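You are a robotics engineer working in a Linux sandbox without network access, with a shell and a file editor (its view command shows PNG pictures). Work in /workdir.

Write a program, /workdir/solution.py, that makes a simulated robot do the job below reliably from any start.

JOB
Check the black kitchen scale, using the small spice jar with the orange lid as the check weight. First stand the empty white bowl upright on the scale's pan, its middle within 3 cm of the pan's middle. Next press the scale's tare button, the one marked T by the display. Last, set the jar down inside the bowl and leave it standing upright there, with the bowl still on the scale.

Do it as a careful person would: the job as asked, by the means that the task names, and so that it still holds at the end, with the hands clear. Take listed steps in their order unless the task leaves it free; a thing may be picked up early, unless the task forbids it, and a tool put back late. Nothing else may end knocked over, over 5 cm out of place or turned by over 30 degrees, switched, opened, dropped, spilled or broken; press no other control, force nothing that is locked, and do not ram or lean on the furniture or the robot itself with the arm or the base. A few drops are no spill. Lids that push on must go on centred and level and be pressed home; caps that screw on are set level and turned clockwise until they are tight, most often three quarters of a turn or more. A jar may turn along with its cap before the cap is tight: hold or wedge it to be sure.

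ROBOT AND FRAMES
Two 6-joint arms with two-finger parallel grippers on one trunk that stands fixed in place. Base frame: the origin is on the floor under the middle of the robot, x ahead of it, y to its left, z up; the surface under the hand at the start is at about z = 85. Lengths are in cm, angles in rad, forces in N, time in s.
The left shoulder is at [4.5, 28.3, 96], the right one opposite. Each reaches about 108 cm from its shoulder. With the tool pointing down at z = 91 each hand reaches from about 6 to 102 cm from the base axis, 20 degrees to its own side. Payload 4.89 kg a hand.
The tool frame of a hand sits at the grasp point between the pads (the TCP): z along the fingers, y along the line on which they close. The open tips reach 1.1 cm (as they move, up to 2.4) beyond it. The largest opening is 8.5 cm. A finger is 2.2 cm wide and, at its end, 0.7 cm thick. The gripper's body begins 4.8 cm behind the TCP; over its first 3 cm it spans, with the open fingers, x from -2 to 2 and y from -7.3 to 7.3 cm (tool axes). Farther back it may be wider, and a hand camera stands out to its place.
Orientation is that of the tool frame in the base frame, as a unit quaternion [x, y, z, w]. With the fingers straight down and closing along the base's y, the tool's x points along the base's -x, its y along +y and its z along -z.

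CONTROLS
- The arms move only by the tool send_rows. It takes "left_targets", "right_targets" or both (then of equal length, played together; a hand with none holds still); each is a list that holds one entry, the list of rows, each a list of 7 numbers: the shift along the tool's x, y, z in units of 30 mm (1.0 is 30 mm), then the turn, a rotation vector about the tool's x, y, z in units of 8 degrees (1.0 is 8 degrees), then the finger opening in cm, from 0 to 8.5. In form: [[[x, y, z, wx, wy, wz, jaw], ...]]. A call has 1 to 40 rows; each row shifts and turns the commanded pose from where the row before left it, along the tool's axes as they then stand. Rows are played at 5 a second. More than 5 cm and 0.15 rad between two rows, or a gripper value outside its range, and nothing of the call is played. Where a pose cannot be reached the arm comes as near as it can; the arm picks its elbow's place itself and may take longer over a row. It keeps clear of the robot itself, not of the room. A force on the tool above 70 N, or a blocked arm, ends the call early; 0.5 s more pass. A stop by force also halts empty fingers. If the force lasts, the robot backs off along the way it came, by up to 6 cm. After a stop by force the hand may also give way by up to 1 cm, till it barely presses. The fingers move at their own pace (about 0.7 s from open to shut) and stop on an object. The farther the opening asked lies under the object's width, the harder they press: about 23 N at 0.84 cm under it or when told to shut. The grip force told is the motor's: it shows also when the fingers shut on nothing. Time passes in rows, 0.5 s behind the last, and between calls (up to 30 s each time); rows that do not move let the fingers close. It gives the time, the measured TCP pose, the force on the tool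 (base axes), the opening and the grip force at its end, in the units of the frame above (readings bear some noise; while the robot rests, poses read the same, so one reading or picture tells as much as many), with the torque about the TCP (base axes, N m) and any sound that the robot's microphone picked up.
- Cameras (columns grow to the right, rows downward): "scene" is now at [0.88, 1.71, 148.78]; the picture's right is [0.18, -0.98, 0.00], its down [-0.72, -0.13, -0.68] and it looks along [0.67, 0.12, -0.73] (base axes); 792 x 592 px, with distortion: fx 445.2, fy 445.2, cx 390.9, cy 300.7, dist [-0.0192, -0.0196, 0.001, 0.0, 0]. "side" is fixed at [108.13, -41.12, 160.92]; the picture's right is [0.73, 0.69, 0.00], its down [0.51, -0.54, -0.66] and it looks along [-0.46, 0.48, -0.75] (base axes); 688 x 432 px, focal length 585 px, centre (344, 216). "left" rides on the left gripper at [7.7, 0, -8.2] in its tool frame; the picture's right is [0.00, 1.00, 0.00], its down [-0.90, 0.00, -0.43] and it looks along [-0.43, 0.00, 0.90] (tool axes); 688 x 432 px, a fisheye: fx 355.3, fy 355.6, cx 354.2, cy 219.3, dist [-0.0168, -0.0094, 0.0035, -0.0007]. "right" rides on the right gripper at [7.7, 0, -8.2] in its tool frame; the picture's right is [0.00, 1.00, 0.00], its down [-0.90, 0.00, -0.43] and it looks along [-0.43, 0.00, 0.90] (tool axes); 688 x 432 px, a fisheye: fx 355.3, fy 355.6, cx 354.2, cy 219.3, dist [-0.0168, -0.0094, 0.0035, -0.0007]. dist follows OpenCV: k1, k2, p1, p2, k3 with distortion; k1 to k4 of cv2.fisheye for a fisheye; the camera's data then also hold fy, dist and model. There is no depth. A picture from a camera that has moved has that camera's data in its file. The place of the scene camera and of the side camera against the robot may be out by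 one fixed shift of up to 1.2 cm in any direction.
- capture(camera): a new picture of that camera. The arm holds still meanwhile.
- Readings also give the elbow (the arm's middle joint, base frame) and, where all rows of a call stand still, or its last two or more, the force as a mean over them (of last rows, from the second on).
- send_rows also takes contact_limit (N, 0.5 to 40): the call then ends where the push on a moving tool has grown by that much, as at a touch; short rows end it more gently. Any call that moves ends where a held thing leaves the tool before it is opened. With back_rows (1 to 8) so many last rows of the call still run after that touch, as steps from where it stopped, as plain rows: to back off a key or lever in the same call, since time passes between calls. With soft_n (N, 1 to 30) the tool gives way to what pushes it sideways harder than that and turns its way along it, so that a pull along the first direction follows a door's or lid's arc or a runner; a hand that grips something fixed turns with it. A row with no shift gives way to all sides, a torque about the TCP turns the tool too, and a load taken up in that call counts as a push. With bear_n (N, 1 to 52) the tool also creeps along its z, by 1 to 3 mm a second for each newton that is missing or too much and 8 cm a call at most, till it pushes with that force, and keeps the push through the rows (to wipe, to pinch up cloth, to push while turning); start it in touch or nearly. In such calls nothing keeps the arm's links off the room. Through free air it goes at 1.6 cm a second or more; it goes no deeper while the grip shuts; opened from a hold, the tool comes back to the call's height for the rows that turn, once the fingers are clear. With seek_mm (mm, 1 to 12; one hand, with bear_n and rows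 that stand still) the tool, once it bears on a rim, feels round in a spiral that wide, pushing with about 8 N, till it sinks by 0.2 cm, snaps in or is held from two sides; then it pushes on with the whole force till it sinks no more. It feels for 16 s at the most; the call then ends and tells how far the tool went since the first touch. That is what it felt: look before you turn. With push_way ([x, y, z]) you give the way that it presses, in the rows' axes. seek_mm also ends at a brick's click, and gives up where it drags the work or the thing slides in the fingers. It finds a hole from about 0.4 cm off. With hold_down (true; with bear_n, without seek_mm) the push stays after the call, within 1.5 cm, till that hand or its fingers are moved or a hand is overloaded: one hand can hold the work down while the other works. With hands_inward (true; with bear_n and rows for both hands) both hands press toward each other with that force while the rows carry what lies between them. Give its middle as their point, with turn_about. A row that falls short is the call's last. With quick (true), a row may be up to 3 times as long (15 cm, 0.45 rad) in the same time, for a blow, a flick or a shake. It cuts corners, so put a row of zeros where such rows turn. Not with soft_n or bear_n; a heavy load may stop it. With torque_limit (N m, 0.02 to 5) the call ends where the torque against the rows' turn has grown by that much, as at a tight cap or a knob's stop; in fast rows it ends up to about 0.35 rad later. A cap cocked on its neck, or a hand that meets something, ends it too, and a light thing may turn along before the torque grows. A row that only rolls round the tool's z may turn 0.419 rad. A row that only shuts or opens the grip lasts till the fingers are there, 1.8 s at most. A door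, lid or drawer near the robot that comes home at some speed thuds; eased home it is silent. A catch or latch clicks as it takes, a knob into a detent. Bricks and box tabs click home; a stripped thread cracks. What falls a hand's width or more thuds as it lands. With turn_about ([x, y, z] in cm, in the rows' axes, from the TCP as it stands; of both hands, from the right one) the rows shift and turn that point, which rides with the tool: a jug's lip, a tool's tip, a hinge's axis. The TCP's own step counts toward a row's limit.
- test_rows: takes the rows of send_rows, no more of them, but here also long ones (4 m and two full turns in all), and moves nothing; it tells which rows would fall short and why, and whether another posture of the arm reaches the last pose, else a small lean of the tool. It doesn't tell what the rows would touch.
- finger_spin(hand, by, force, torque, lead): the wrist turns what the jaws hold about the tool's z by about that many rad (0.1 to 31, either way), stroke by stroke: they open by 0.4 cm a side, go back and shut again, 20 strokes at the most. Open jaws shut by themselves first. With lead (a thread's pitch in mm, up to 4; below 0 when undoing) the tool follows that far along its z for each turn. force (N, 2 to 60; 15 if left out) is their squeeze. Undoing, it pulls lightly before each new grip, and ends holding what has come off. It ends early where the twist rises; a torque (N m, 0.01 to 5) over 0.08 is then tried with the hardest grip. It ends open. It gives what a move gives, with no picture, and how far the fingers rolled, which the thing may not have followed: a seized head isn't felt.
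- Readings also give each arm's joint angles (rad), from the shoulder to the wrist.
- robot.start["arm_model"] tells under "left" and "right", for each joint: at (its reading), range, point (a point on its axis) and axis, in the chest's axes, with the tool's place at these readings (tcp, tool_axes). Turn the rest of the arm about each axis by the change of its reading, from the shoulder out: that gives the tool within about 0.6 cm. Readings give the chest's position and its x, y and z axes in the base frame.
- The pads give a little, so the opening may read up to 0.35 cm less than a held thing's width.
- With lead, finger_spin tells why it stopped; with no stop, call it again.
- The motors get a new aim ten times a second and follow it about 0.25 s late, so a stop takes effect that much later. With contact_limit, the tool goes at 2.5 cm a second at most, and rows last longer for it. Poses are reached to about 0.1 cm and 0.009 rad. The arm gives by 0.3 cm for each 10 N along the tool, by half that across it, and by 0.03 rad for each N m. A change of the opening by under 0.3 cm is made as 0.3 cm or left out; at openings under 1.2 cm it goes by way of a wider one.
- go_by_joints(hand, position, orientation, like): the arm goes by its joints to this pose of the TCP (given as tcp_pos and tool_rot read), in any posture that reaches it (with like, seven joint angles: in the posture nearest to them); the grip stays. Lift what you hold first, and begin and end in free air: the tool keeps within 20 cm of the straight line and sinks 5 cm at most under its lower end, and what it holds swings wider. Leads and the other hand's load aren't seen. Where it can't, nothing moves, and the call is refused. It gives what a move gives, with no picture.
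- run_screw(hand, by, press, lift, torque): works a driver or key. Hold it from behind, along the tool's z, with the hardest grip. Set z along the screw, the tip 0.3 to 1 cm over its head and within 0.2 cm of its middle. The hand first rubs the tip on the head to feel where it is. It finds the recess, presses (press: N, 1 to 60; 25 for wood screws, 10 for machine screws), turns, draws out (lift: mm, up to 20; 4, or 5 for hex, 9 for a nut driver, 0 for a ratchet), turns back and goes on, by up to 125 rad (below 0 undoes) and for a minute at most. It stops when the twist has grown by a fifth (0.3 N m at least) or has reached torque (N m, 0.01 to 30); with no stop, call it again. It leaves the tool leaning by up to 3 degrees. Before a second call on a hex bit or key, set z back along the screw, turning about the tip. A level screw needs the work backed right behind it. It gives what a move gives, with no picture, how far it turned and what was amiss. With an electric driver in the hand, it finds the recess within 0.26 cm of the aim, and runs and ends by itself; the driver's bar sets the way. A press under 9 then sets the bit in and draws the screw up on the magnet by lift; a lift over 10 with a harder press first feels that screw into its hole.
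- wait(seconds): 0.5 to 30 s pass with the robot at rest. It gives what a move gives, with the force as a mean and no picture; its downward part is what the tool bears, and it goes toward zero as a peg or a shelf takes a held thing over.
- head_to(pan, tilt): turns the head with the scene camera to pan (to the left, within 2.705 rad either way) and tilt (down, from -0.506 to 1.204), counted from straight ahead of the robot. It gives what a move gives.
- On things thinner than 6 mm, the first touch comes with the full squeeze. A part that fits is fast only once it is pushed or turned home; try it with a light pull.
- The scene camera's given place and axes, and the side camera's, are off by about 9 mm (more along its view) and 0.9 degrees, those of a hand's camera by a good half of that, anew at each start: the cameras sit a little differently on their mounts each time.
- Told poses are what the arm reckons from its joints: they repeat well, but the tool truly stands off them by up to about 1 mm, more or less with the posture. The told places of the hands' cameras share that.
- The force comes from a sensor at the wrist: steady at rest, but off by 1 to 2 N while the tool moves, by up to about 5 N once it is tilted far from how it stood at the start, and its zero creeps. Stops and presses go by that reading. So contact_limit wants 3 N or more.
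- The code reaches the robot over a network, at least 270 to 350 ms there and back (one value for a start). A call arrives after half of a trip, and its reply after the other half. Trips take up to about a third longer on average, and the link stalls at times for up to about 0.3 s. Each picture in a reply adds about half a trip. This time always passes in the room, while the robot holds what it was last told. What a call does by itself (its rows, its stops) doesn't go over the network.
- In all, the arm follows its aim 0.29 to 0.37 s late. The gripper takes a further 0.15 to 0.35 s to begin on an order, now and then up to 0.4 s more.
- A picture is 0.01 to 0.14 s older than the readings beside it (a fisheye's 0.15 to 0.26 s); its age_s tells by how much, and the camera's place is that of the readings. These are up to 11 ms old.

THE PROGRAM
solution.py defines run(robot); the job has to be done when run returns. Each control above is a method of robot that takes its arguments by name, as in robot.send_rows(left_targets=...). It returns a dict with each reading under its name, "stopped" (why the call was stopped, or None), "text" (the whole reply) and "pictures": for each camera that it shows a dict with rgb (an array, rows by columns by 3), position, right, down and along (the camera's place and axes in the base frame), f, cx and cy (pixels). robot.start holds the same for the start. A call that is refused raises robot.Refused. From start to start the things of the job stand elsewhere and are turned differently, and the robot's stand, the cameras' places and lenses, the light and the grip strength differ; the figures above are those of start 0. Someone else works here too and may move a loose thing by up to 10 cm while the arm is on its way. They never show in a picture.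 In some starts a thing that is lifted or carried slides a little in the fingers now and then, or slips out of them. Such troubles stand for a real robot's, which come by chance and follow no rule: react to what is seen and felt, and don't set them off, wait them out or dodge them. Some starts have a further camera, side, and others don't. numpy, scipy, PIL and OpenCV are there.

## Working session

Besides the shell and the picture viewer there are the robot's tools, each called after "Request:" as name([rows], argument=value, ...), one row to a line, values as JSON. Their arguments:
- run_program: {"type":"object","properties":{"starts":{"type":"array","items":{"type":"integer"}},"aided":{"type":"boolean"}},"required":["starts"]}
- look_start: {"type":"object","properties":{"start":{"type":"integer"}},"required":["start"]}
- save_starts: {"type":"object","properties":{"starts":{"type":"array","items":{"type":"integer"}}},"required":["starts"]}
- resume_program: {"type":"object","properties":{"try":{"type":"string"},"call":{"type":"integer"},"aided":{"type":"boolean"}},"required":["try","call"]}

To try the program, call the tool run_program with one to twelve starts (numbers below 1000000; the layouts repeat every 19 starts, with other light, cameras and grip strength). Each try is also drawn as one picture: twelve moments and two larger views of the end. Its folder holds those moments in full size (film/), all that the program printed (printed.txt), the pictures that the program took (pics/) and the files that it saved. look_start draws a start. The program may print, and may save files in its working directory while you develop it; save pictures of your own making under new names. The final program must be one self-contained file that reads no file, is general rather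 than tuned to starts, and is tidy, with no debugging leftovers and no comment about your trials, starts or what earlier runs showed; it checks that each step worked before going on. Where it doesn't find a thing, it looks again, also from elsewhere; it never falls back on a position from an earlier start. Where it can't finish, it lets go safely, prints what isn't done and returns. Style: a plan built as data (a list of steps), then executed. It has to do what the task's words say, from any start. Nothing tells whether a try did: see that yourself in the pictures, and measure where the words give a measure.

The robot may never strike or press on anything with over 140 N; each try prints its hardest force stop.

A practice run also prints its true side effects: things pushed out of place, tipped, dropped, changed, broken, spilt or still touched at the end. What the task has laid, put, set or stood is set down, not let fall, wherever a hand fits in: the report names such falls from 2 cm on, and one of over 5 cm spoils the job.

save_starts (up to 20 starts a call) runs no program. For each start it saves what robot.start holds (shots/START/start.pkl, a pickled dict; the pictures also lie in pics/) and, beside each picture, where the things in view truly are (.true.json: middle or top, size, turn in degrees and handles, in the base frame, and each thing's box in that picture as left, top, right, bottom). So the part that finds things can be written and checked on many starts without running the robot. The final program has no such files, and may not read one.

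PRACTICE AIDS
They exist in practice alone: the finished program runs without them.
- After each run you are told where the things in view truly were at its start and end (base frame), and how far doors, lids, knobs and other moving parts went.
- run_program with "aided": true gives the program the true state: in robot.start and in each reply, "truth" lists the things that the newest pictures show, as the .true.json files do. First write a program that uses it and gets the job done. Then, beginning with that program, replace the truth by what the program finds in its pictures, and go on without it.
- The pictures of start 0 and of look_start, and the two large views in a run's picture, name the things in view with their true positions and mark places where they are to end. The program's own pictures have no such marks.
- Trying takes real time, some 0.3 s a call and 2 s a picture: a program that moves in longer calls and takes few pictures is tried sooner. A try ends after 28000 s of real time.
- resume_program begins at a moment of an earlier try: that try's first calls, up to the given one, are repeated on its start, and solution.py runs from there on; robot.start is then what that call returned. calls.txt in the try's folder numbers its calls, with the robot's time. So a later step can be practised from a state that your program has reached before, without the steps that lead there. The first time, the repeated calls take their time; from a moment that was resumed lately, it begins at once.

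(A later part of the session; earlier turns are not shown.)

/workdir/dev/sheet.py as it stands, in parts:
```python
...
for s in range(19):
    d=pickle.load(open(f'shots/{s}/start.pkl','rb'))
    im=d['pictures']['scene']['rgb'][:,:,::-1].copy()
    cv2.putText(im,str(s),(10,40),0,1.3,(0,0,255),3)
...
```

View /workdir/dev/sheet0.png

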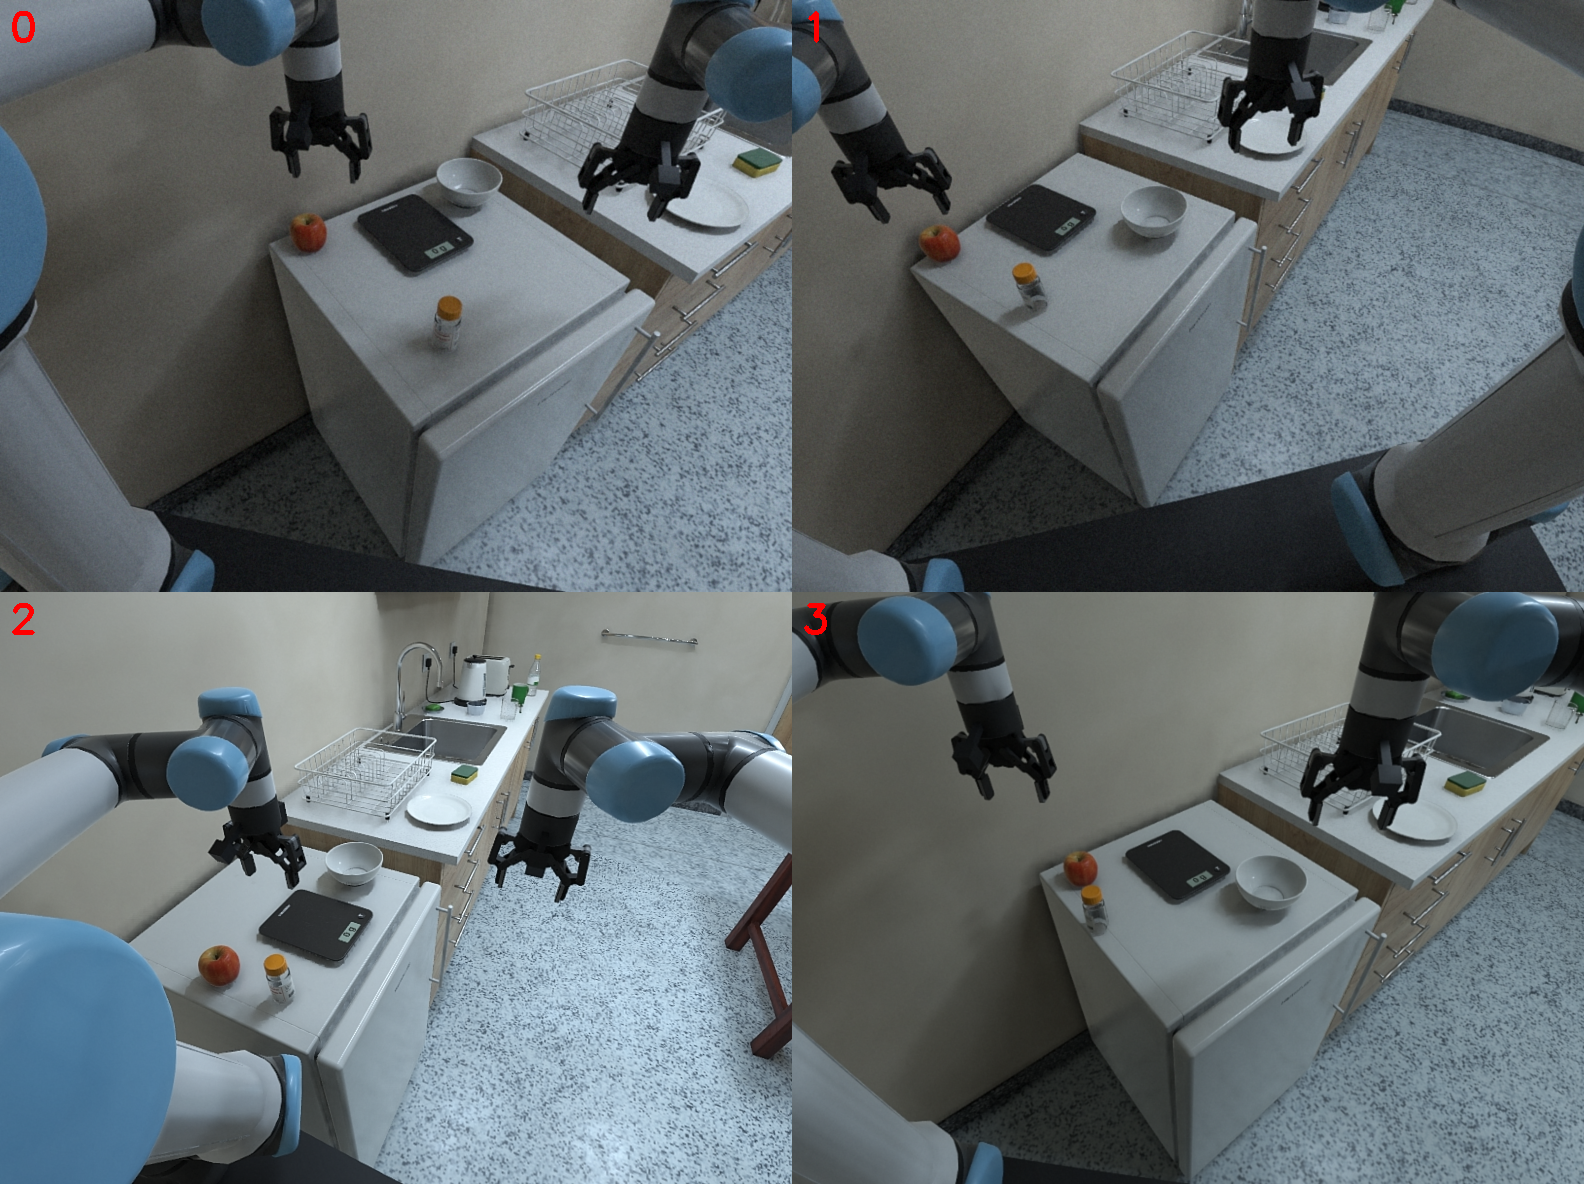

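View /workdir/dev/sheet1.png

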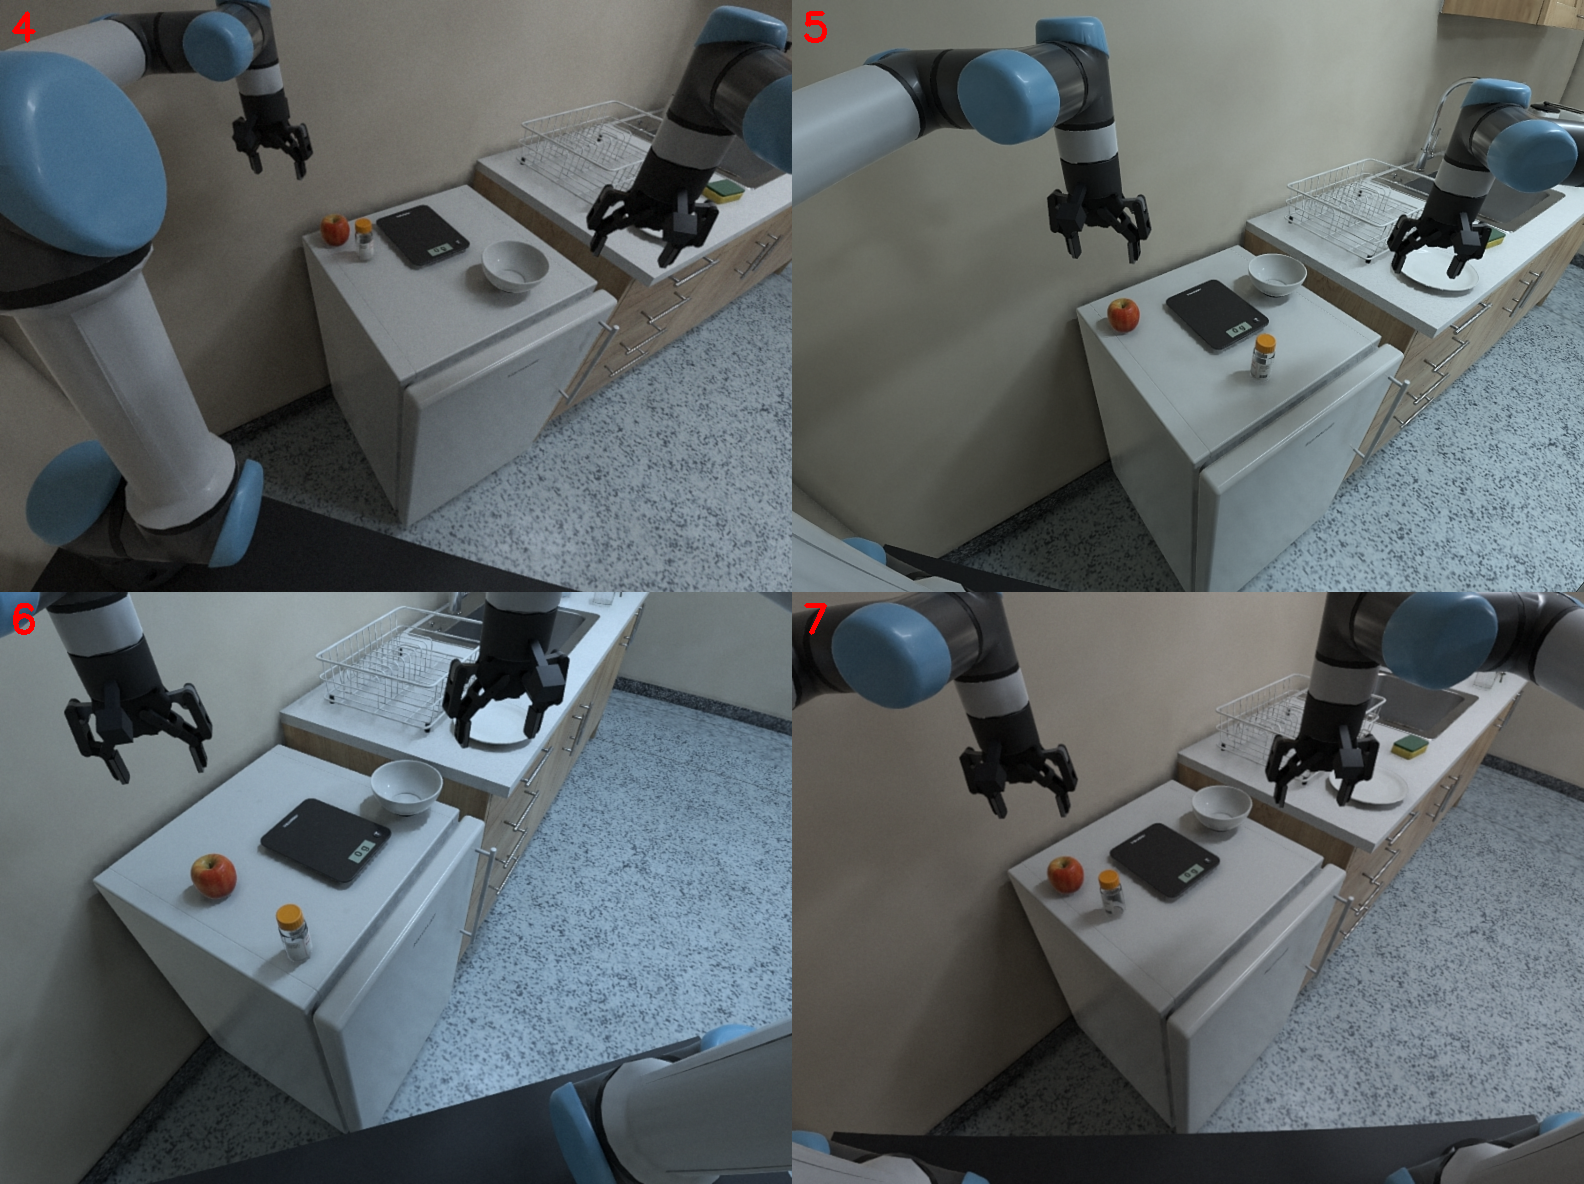

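View /workdir/dev/sheet3.png

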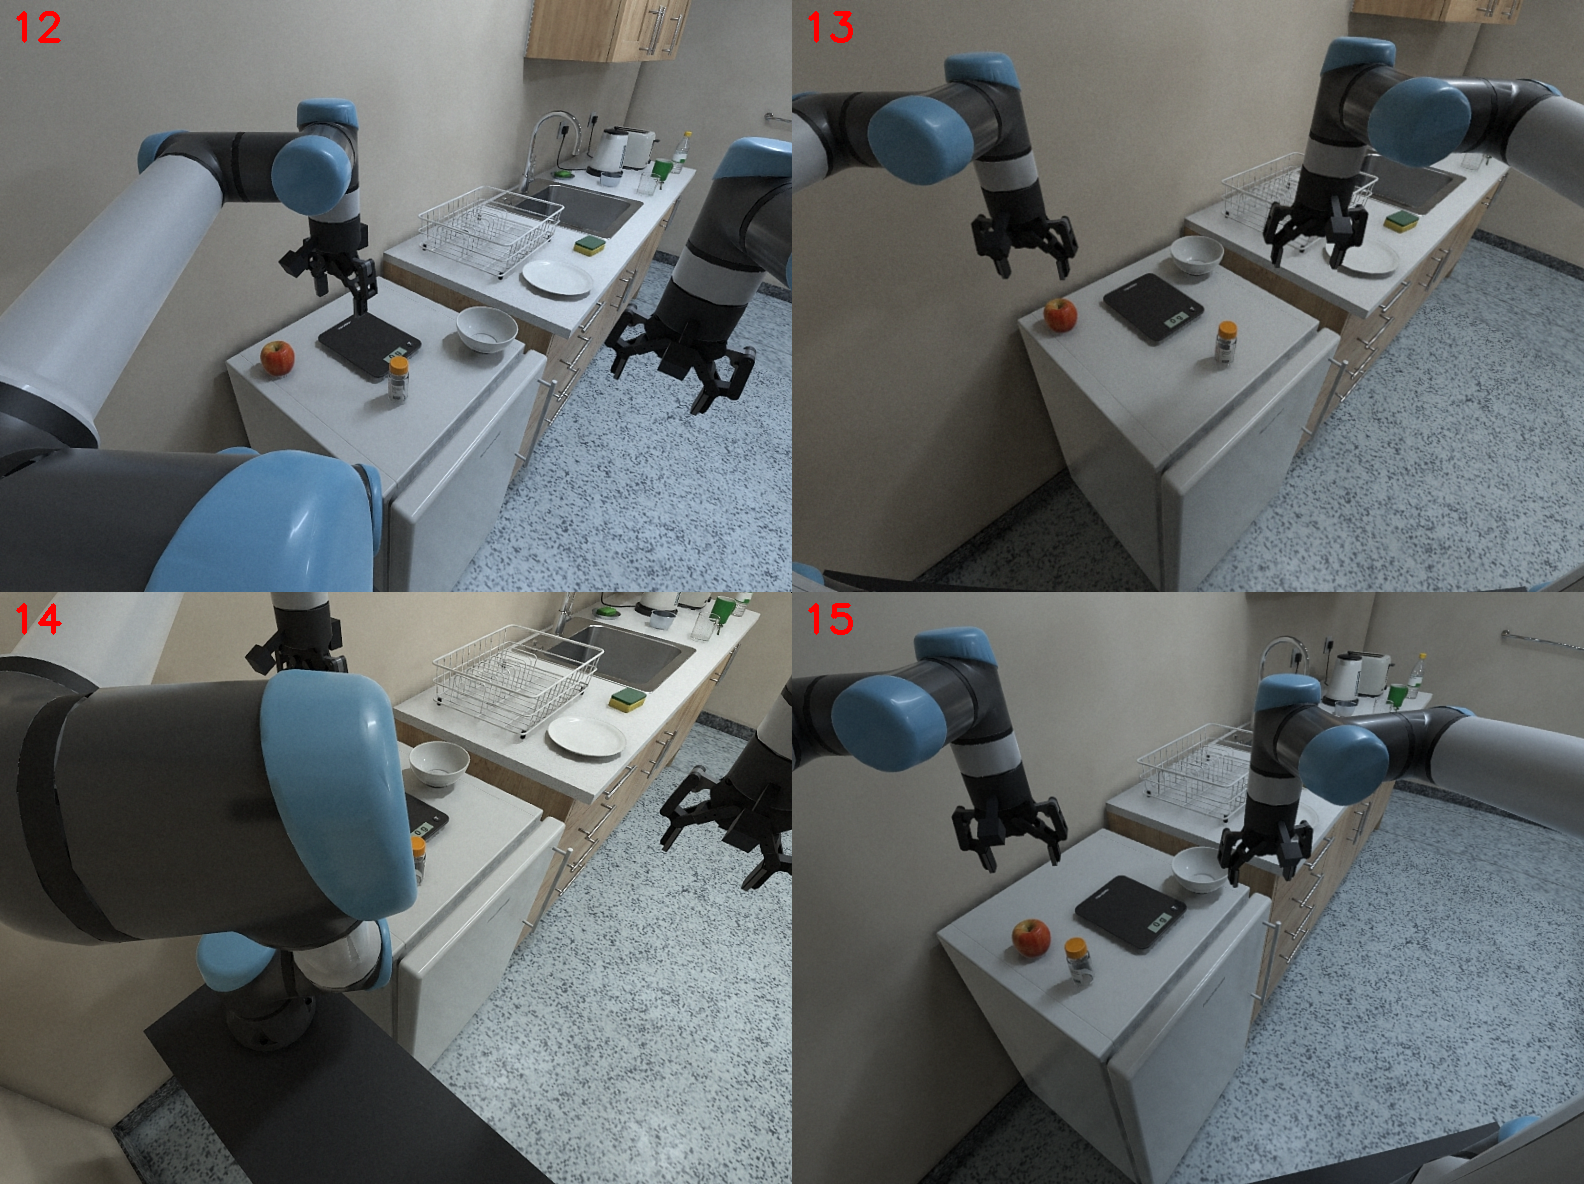

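```bash
cd /workdir; cat > dev/sheet2.py <<'E'
import pickle,cv2,numpy as np,json,glob
def grid(ims,n,w,h):
    g=[cv2.resize(i,(w,h),interpolation=cv2.INTER_AREA) for i in ims]
    while len(g)%n: g.append(np.zeros_like(g[0]))
    return np.vstack([np.hstack(g[k:k+n]) for k in range(0,len(g),n)])
D=[pickle.load(open(f'shots/{s}/start.pkl','rb')) for s in range(19)]
def im(s,c):
    i=D[s]['pictures'][c]['rgb'][:,:,::-1].copy(); cv2.putText(i,f'{s}{c[0]}',(10,40),0,1.3,(0,0,255),3); return i
cv2.imwrite('dev/a.png',grid([im(s,'scene') for s in (8,9,10,11,16,17,18)],3,528,395))
cv2.imwrite('dev/b.png',grid([im(s,'left') for s in range(19)],4,430,270))
for s in range(19):
    print(s,[(c,p['rgb'].shape,p['f'],p.get('model')) for c,p in D[s]['pictures'].items()], D[s]['pictures']['scene']['position'], D[s]['pictures']['side']['position'],D[s]['chest position'])
E
python3 dev/sheet2.py
```

```text
0 [('scene', (592, 792, 3), 445.2, 'radial'), ('right', (432, 688, 3), 355.3, 'fisheye'), ('left', (432, 688, 3), 355.3, 'fisheye'), ('side', (432, 688, 3), 584.7, None)] [  0.88   1.71 148.78] [108.13 -41.12 160.92] [0.01, 0.01, 96.01]
1 [('scene', (592, 792, 3), 403.6, 'radial'), ('right', (432, 688, 3), 355.3, 'fisheye'), ('left', (432, 688, 3), 355.3, 'fisheye'), ('side', (432, 688, 3), 529.6, None)] [  0.33  -1.85 148.09] [106.05 -36.79 151.67] [0.01, -0.01, 96.0]
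2 [('scene', (592, 792, 3), 389.9, 'radial'), ('right', (432, 688, 3), 355.3, 'fisheye'), ('left', (432, 688, 3), 355.3, 'fisheye'), ('side', (432, 688, 3), 593.5, None)] [  0.78   4.26 149.87] [  1.63  69.8  151.69] [-0.01, 0.0, 96.0]
3 [('scene', (592, 792, 3), 413.6, 'radial'), ('right', (432, 688, 3), 355.3, 'fisheye'), ('left', (432, 688, 3), 355.3, 'fisheye'), ('side', (432, 688, 3), 477.1, None)] [  1.45   0.98 149.49] [ 93.01 -38.75 151.85] [0.02, -0.01, 96.0]
4 [('scene', (592, 792, 3), 391.4, 'radial'), ('right', (432, 688, 3), 355.3, 'fisheye'), ('left', (432, 688, 3), 355.3, 'fisheye'), ('side', (432, 688, 3), 593.5, None)] [  0.94   2.64 149.18] [117.08 -27.13 147.89] [-0.01, 0.01, 96.01]
5 [('scene', (592, 792, 3), 394.1, 'radial'), ('right', (432, 688, 3), 355.3, 'fisheye'), ('left', (432, 688, 3), 355.3, 'fisheye'), ('side', (432, 688, 3), 593.5, None)] [  1.72   1.77 150.16] [116.43 -69.91 174.52] [0.0, 0.0, 96.0]
6 [('scene', (592, 792, 3), 448.1, 'radial'), ('right', (432, 688, 3), 355.3, 'fisheye'), ('left', (432, 688, 3), 355.3, 'fisheye'), ('side', (432, 688, 3), 446.0, None)] [  0.6   -2.21 148.54] [ 94.33 -50.9  157.63] [-0.0, 0.01, 96.0]
7 [('scene', (592, 792, 3), 392.6, 'radial'), ('right', (432, 688, 3), 355.3, 'fisheye'), ('left', (432, 688, 3), 355.3, 'fisheye'), ('side', (432, 688, 3), 429.5, None)] [  1.09  -0.17 148.86] [102.03 -35.8  161.2 ] [0.01, -0.0, 96.01]
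8 [('scene', (592, 792, 3), 393.6, 'radial'), ('right', (432, 688, 3), 355.3, 'fisheye'), ('left', (432, 688, 3), 355.3, 'fisheye'), ('side', (432, 688, 3), 450.3, None)] [  0.44  -2.19 148.32] [102.62 -20.68 165.78] [-0.01, 0.0, 96.0]
9 [('scene', (592, 792, 3), 418.4, 'radial'), ('right', (432, 688, 3), 355.3, 'fisheye'), ('left', (432, 688, 3), 355.3, 'fisheye'), ('side', (432, 688, 3), 511.9, None)] [ 1.7800e+00 -1.5000e-01  1.5001e+02] [105.   -49.8  155.99] [0.01, 0.01, 95.99]
10 [('scene', (592, 792, 3), 409.4, 'radial'), ('right', (432, 688, 3), 355.3, 'fisheye'), ('left', (432, 688, 3), 355.3, 'fisheye'), ('side', (432, 688, 3), 456.6, None)] [  0.34  -1.74 148.09] [100.26 -35.21 159.18] [-0.0, 0.0, 96.0]
11 [('scene', (592, 792, 3), 446.3, 'radial'), ('right', (432, 688, 3), 355.3, 'fisheye'), ('left', (432, 688, 3), 355.3, 'fisheye'), ('side', (432, 688, 3), 514.5, None)] [  2.16  -0.3  150.79] [112.32 -21.87 154.79] [-0.01, -0.01, 96.0]
12 [('scene', (592, 792, 3), 396.2, 'radial'), ('right', (432, 688, 3), 355.3, 'fisheye'), ('left', (432, 688, 3), 355.3, 'fisheye'), ('side', (432, 688, 3), 529.5, None)] [ -0.58   7.38 151.11] [ 86.71   5.15 166.41] [-0.01, -0.01, 96.0]
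13 [('scene', (592, 792, 3), 384.2, 'radial'), ('right', (432, 688, 3), 355.3, 'fisheye'), ('left', (432, 688, 3), 355.3, 'fisheye'), ('side', (432, 688, 3), 593.5, None)] [1.9100e+00 1.1000e-01 1.5025e+02] [ 68.92 -68.92 142.75] [0.0, 0.01, 95.98]
14 [('scene', (592, 792, 3), 407.7, 'radial'), ('right', (432, 688, 3), 355.3, 'fisheye'), ('left', (432, 688, 3), 355.3, 'fisheye'), ('side', (432, 688, 3), 582.5, None)] [ -1.87   6.21 148.14] [110.25   5.01 147.45] [0.0, -0.0, 96.01]
15 [('scene', (592, 792, 3), 396.2, 'radial'), ('right', (432, 688, 3), 355.3, 'fisheye'), ('left', (432, 688, 3), 355.3, 'fisheye'), ('side', (432, 688, 3), 484.0, None)] [  1.6   -1.85 149.98] [102.89 -15.95 165.19] [0.01, 0.01, 95.99]
16 [('scene', (592, 792, 3), 423.0, 'radial'), ('right', (432, 688, 3), 355.3, 'fisheye'), ('left', (432, 688, 3), 355.3, 'fisheye'), ('side', (432, 688, 3), 593.5, None)] [ -2.35   7.59 149.07] [116.31  28.94 193.56] [0.0, -0.0, 96.01]
17 [('scene', (592, 792, 3), 388.4, 'radial'), ('right', (432, 688, 3), 355.3, 'fisheye'), ('left', (432, 688, 3), 355.3, 'fisheye'), ('side', (432, 688, 3), 593.5, None)] [  2.26   1.11 151.17] [ 71.86 -51.16 152.34] [-0.02, 0.02, 95.97]
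18 [('scene', (592, 792, 3), 433.1, 'radial'), ('right', (432, 688, 3), 355.3, 'fisheye'), ('left', (432, 688, 3), 355.3, 'fisheye'), ('side', (432, 688, 3), 593.5, None)] [2.2300e+00 1.2000e-01 1.5095e+02] [ 67.71 -63.68 137.97] [0.01, 0.01, 95.98]
```

View /workdir/dev/a.png

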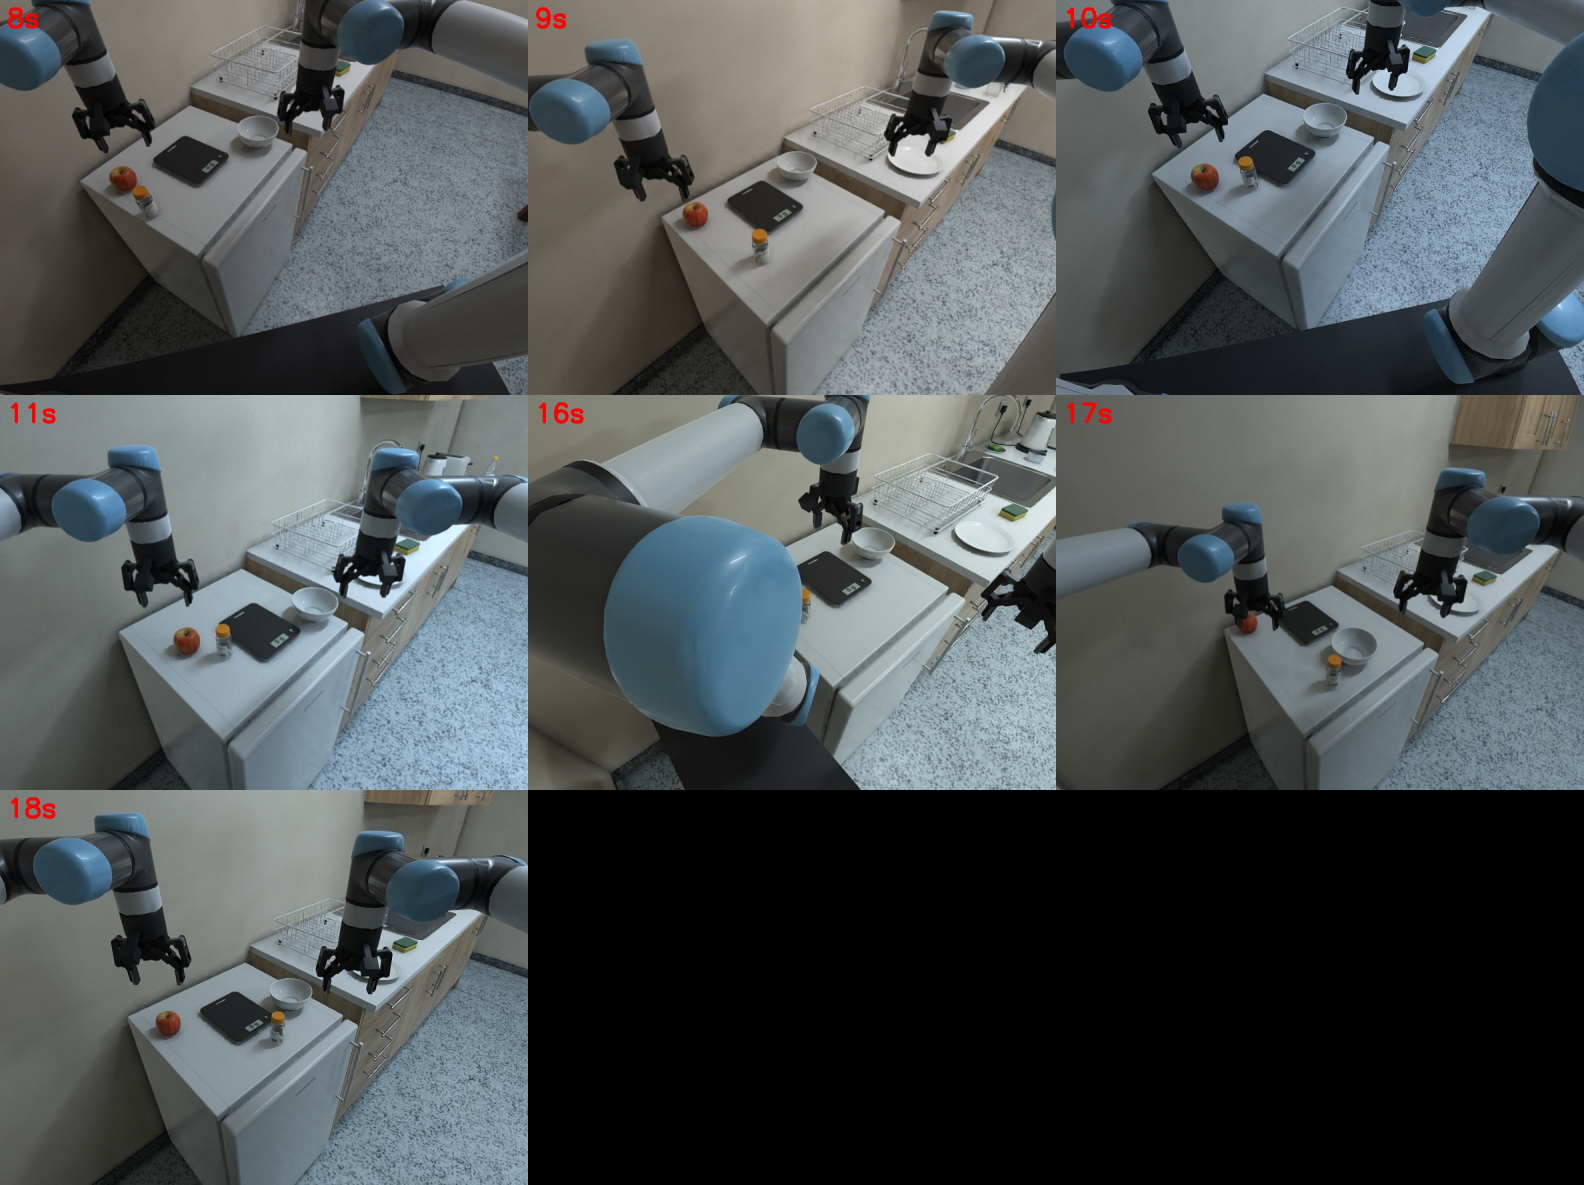

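View /workdir/dev/b.png

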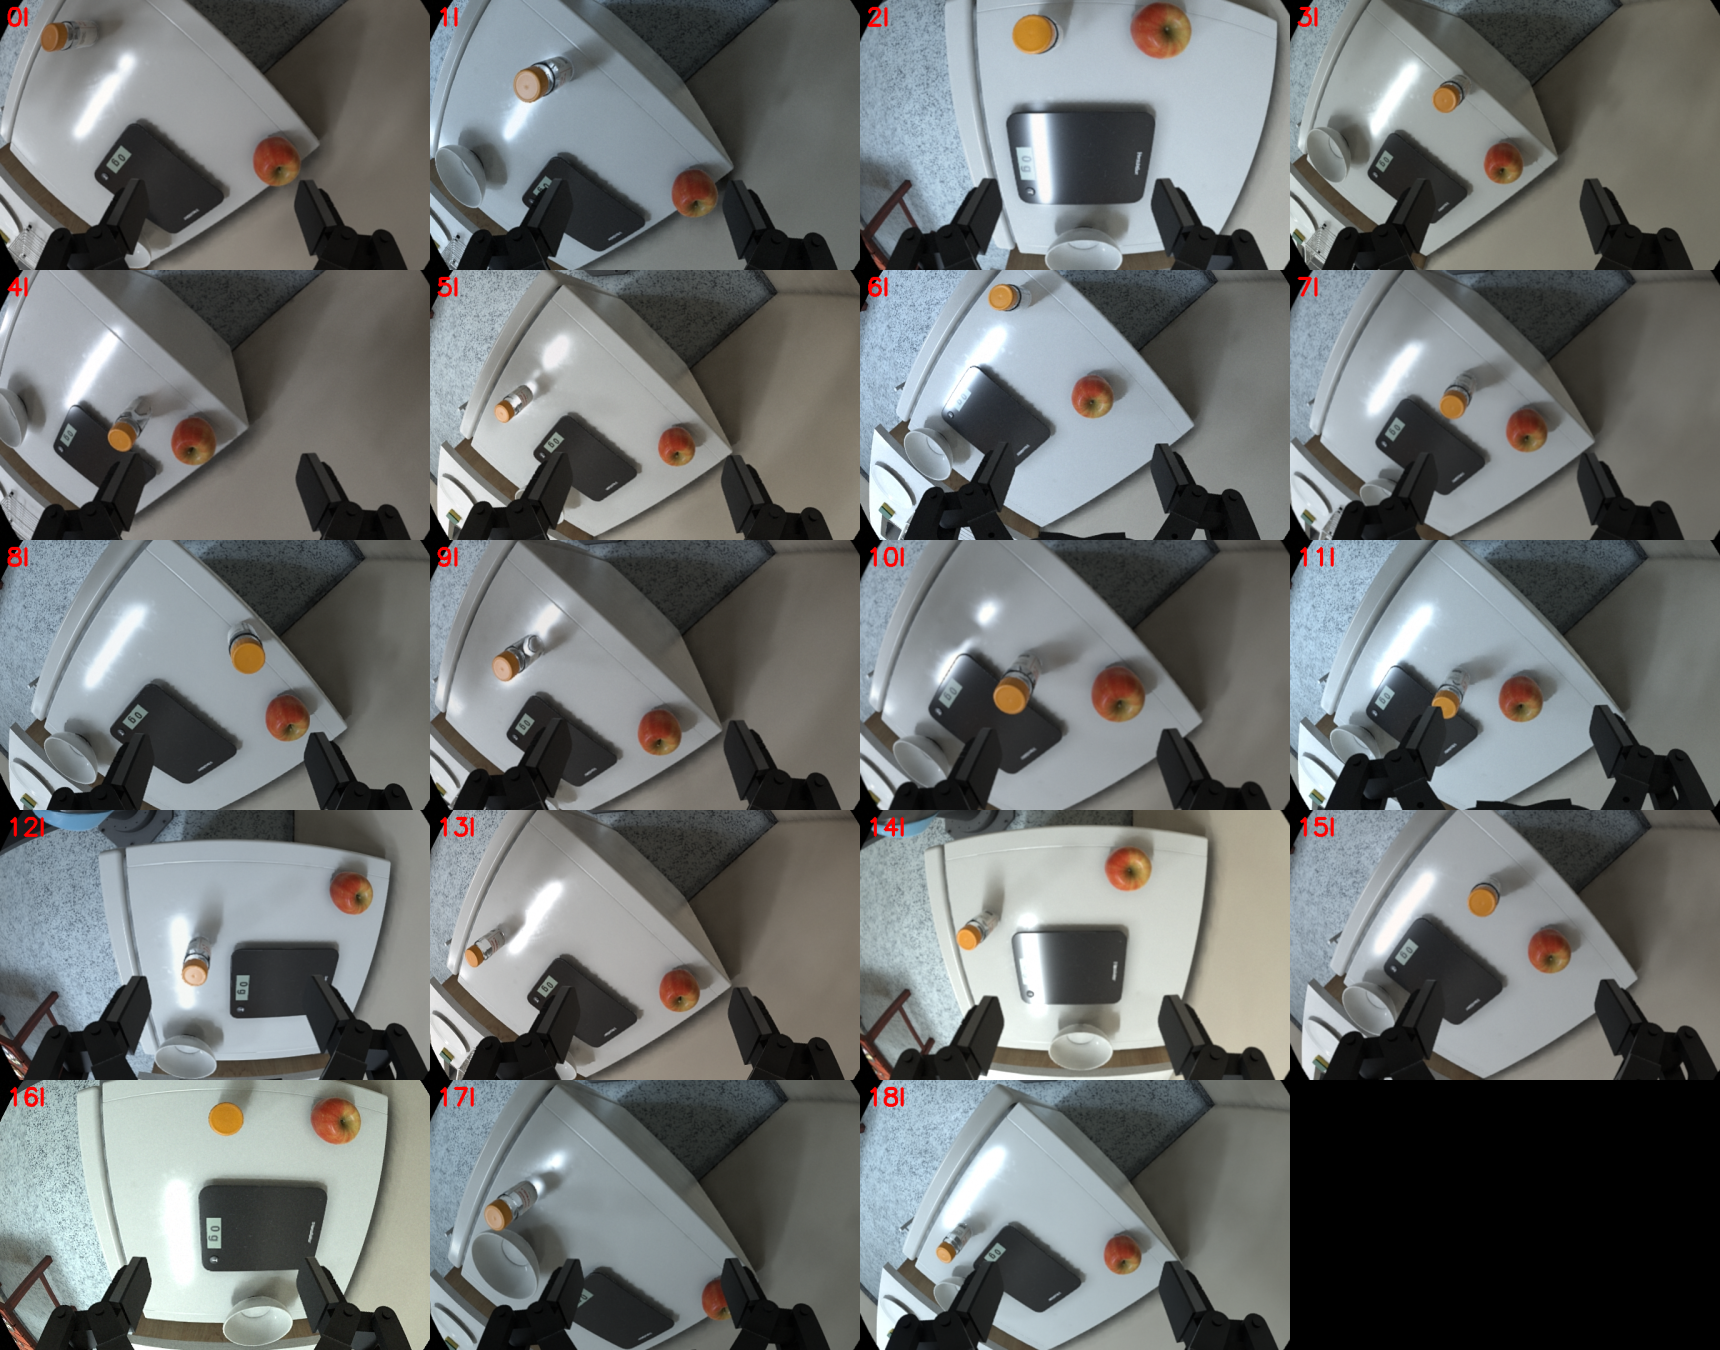

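```bash
cd /workdir; cat > dev/base.py <<'E'
import numpy as np, cv2, pickle, time
from scipy.spatial.transform import Rotation as Rot
UP=np.array([0,0,1.])
def unit(a): return np.array([np.cos(a),np.sin(a),0.])
def down(yaw):
    return Rot.from_rotvec([0,0,yaw]).as_matrix()@np.diag([-1.,1,-1])
class Rig:
    def __init__(s,robot):
        s.robot=robot; s.last=robot.start; s.jaw={'left':8.5,'right':8.5}
    def pose(s,h):
        return np.array(s.last[h+'_tcp_pos'],float),Rot.from_quat(s.last[h+'_tool_rot']).as_matrix()
    def rows(s,h,poses,step,turn,jaw):
        p,R=s.pose(h); out=[]
        for q,Q in poses:
            q=np.array(q,float); w=Rot.from_matrix(R.T@Q).as_rotvec()
            n=max(1,int(np.ceil(max(np.linalg.norm(q-p)/step,np.linalg.norm(w)/turn))))
            d=(q-p)/n
            for i in range(n):
                out.append([*(R.T@d/3),*(np.degrees(w/n)/8),jaw]); R=R@Rot.from_rotvec(w/n).as_matrix()
            p=q
        return [[float(v) for v in r] for r in out]
    def move(s,h,poses,step=3,turn=.12,jaw=None,still=0,**kw):
        if jaw is not None: s.jaw[h]=jaw
        rows=s.rows(h,poses,step,turn,s.jaw[h])+[[0]*6+[s.jaw[h]]]*still
        for k in range(0,len(rows),40):
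            s.last=s.robot.send_rows(**{h+'_targets':[rows[k:k+40]]},**kw)
            if s.last['stopped']: break
        L=s.last
        print('t',L['time_s'],h,'want',np.round(poses[-1][0],2) if poses else '','at',L[h+'_tcp_pos'],'F',L[h+'_force'],'T',L[h+'_torque'],'open',L[h+'_opening'],L[h+'_grasp_force'],'stop',L['stopped'],list(L.get('pictures',{})))
        return L
    def grip(s,h,jaw): return s.move(h,[],jaw=jaw,still=3)
def truth(rep,name,key='centre'):
    t=rep['truth']; t=t['things'] if isinstance(t,dict) else t
    for o in t:
        if o['name']==name and key in o: return o
E
cat > dev/exp1.py <<'E'
def run(robot):
    g=Rig(robot); S=robot.start
    print(type(S['truth']))
    bowl=np.array(truth(S,'cereal bowl')['centre']); pan=np.array(truth(S,'kitchen scale pan','top')['top'])
    btn=np.array(truth(S,'kitchen scale tare button')['centre']); jar=np.array(truth(S,'lid')['centre'])
    h='left'
    r=g.move('right',[((45,-40,115),down(0))]); print(r['text']); print([k for k in r])
    r=g.move(h,[((*jar[:2],108),down(0))]); print(robot.capture(camera=h)['text'])
    g.move(h,[((*btn[:2],100),down(0))]); robot.capture(camera=h)
    g.move(h,[((*bowl[:2],108),down(0))]); robot.capture(camera=h)
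    base=np.array([6,42,0]); a=np.arctan2(*(base-bowl)[1::-1]); u=unit(a)
    t=np.radians(20)
    z=-UP*np.cos(t)-u*np.sin(t); y=u*np.cos(t)-UP*np.sin(t); R=np.column_stack([np.cross(y,z),y,z])
    G=np.array([*bowl[:2],91.8-0.7])+u*7.0
    rows=g.rows(h,[(G-z*10,R)],3,.12,8.5); print(robot.test_rows(left_targets=[rows])['text'])
    g.move(h,[(G-z*10,R)],jaw=4.0); robot.capture(camera=h)
    g.move(h,[(G,R)],step=1,contact_limit=8); robot.capture(camera='side')
    g.grip(h,0); robot.capture(camera='side'); robot.capture(camera=h)
    r=g.move(h,[(G+UP*4,R)],step=.7,still=3); r=robot.capture(camera='side'); print(truth(r,'cereal bowl')); robot.capture(camera=h)
    P=G+np.array([*(pan-bowl)[:2],0])
    g.move(h,[(P+UP*4,R)],step=1.5,still=3); r=robot.capture(camera='side'); print(truth(r,'cereal bowl'))
    g.move(h,[(P+UP*1,R)],step=.3,contact_limit=4); r=robot.capture(camera='side'); print(truth(r,'cereal bowl'))
    g.grip(h,3.5)
    p,R=g.pose(h)
    g.move(h,[(p-z*8,R)],step=1.5); r=robot.capture(camera='side'); print(truth(r,'cereal bowl'))
    g.move(h,[((*btn[:2],104),down(0))]); robot.capture(camera=h)
    g.move(h,[((*btn[:2],96),down(0))],jaw=0); robot.capture(camera=h)
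    r=g.move(h,[((*btn[:2],91),down(0))],step=1)
    r=g.move(h,[((*btn[:2],88),down(0))],step=.2,contact_limit=8); print(r['text']); r=robot.capture(camera='side'); print(truth(r,'kitchen scale tare button')); robot.capture(camera=h)
    g.move(h,[((*btn[:2],104),down(0))]); g.grip(h,8.5); robot.capture(camera=h)
    g.move(h,[((*jar[:2],104),down(0))])
    g.move(h,[((*jar[:2],93.5),down(0))],step=1.5); robot.capture(camera=h)
    g.grip(h,0); robot.capture(camera=h)
    g.move(h,[((*jar[:2],105),down(0)),((*pan[:2],105),down(0))],step=2,still=3); robot.capture(camera=h)
    g.move(h,[((*pan[:2],97.5),down(0))],step=1.5)
    g.move(h,[((*pan[:2],95),down(0))],step=.2,contact_limit=4); r=robot.capture(camera='side'); print(truth(r,'spice jar'))
    g.grip(h,7)
    g.move(h,[((*pan[:2],112),down(0))],step=2); robot.capture(camera=h)
E
cat dev/base.py dev/exp1.py > solution.py
```

```text
(no output)
```

Request:
run_program(starts=[3], aided=true)

```text
start 3: the program ran to its end; ended at 81 s after 49 calls; force stops 0; side effects: none; picture: runs/002_start3/film.png
truly, at the start (base frame, cm): cereal bowl middle [69.9, -10.0, 88.4], turned -143.0 degrees; kitchen scale pan top [80.5, 12.6, 86.8], turned -45.0 degrees; kitchen scale tare button middle [77.0, 1.3, 86.9], slid to -0.0 (shut 0.0, open 0.2); spice jar middle [57.5, 24.8, 90.0], turned 148.0 degrees; cereal bowl top [69.9, -10.0, 85.8], turned -143.0 degrees; lid middle [57.5, 24.8, 94.4], turned 148.0 degrees; apple middle [72.1, 32.5, 88.3], turned -135.0 degrees; kitchen scale middle [79.2, 11.3, 85.9], turned -45.0 degrees
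truly, at the end (base frame, cm): cereal bowl middle [67.8, -4.2, 88.4], turned -143.0 degrees; kitchen scale pan top [80.5, 12.6, 86.8], turned -45.0 degrees; kitchen scale tare button middle [77.0, 1.3, 86.9], slid to -0.0 (shut 0.0, open 0.2); spice jar middle [80.5, 12.7, 91.8], turned 148.0 degrees; cereal bowl top [67.8, -4.2, 85.8], turned -143.0 degrees; lid middle [80.5, 12.7, 96.2], turned 148.0 degrees; kitchen scale middle [79.2, 11.3, 85.9], turned -45.0 degrees; apple middle [72.1, 32.5, 88.3], turned -135.0 degrees
truly, parts that move: kitchen scale tare button slides from 0 (shut) to 2 (open) mm: -0 at the start, -0 to 1.1 on the way, -0 at the end
0
left_grasp_force: 17.5
left_joint angles: [0.356, 0.878, 0.0, 0.939, 1.819, 1.571, 0.351]
left_elbow: [36.4, 30.0, 123.1]
right_tcp_pos: [44.98, -39.97, 115.01]
right_tool_rot: [0.0, 1.0, 0.0, 0.0]
right_force: [0.3, 0.3, 0.5]
right_torque: [-0.02, 0.04, -0.01]
right_opening: 8.51
right_grasp_force: 0.0
right_joint angles: [-0.298, -0.297, 0.0, 1.801, 1.504, 1.571, -0.298]
right_elbow: [-5.7, -37.7, 136.58]
left joints allow a turn about the tool's z of: [3.316, -2.618]
chest position: [0.01, -0.01, 96.0]
chest axes: [[1.0, 0.0, 0.0001], [0.0, 1.0, 0.0], [-0.0001, 0.0, 1.0]]
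head pan, tilt: [0.098, 0.75]
heard: click
stopped in row 12 (left hand): the force on the tool changed by as much as was asked; the commanded pose now lies on the row's line, as far along as the tool got
{'name': 'kitchen scale tare button', 'centre': [77.0, 1.3, 86.8], 'handles': [[77.0, 1.3, 86.9]], 'moves': 'slides', 'axis': [0.0, 0.0, -1.0], 'now': 0.1, 'shut_open': [0.0, 0.2]}
t 52.6 left want [ 77.    1.3 104. ] at [77.05, 1.32, 103.85] F [-0.5, 0.4, -0.4] T [-0.05, -0.06, -0.01] open 0.0 21.6 stop None []
t 55.1 left want  at [77.04, 1.31, 103.86] F [-0.7, 0.2, -0.3] T [-0.01, -0.08, 0.0] open 8.51 0.1 stop None []
t 58.7 left want [ 57.5  24.8 104. ] at [57.44, 24.83, 103.96] F [0.2, -0.4, 0.2] T [0.09, 0.04, 0.0] open 8.51 0.1 stop None []
t 61.0 left want [57.5 24.8 93.5] at [57.52, 24.79, 93.57] F [-0.1, 0.4, 0.6] T [-0.05, -0.02, 0.0] open 8.51 0.0 stop None []
t 63.7 left want  at [57.51, 24.79, 93.58] F [-0.1, 0.2, 0.7] T [0.0, 0.01, -0.01] open 4.29 26.6 stop None []
t 69.7 left want [ 80.5  12.6 105. ] at [80.55, 12.71, 104.86] F [-0.4, 0.3, -0.5] T [-0.05, -0.05, -0.02] open 4.29 26.8 stop None []
t 72.0 left want [80.5 12.6 97.5] at [80.49, 12.61, 97.48] F [-0.2, 0.1, 0.1] T [-0.01, -0.02, 0.0] open 4.29 26.5 stop None []
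t 75.7 left want [80.5 12.6 95. ] at [80.5, 12.59, 95.38] F [-0.5, 0.5, 1.1] T [-0.07, -0.08, 0.0] open 4.29 26.5 stop stopped in row 13 (left hand): the force on the tool changed by as much as was asked; the commanded pose now lies on the row's line, as far along as the tool got []
{'name': 'spice jar', 'centre': [80.5, 12.7, 91.8], 'size': [4.3, 4.3, 10.0], 'yaw': 148.0, 'tilt': 0, 'foot_top_z': [86.8, 96.8]}
t 78.1 left want  at [80.5, 12.59, 95.38] F [-0.6, 0.3, 0.7] T [-0.04, -0.08, 0.01] open 7.04 0.0 stop None []
t 80.8 left want [ 80.5  12.6 112. ] at [80.48, 12.62, 112.04] F [-0.7, 0.0, 0.5] T [0.01, -0.1, 0.0] open 7.04 0.0 stop None []
```

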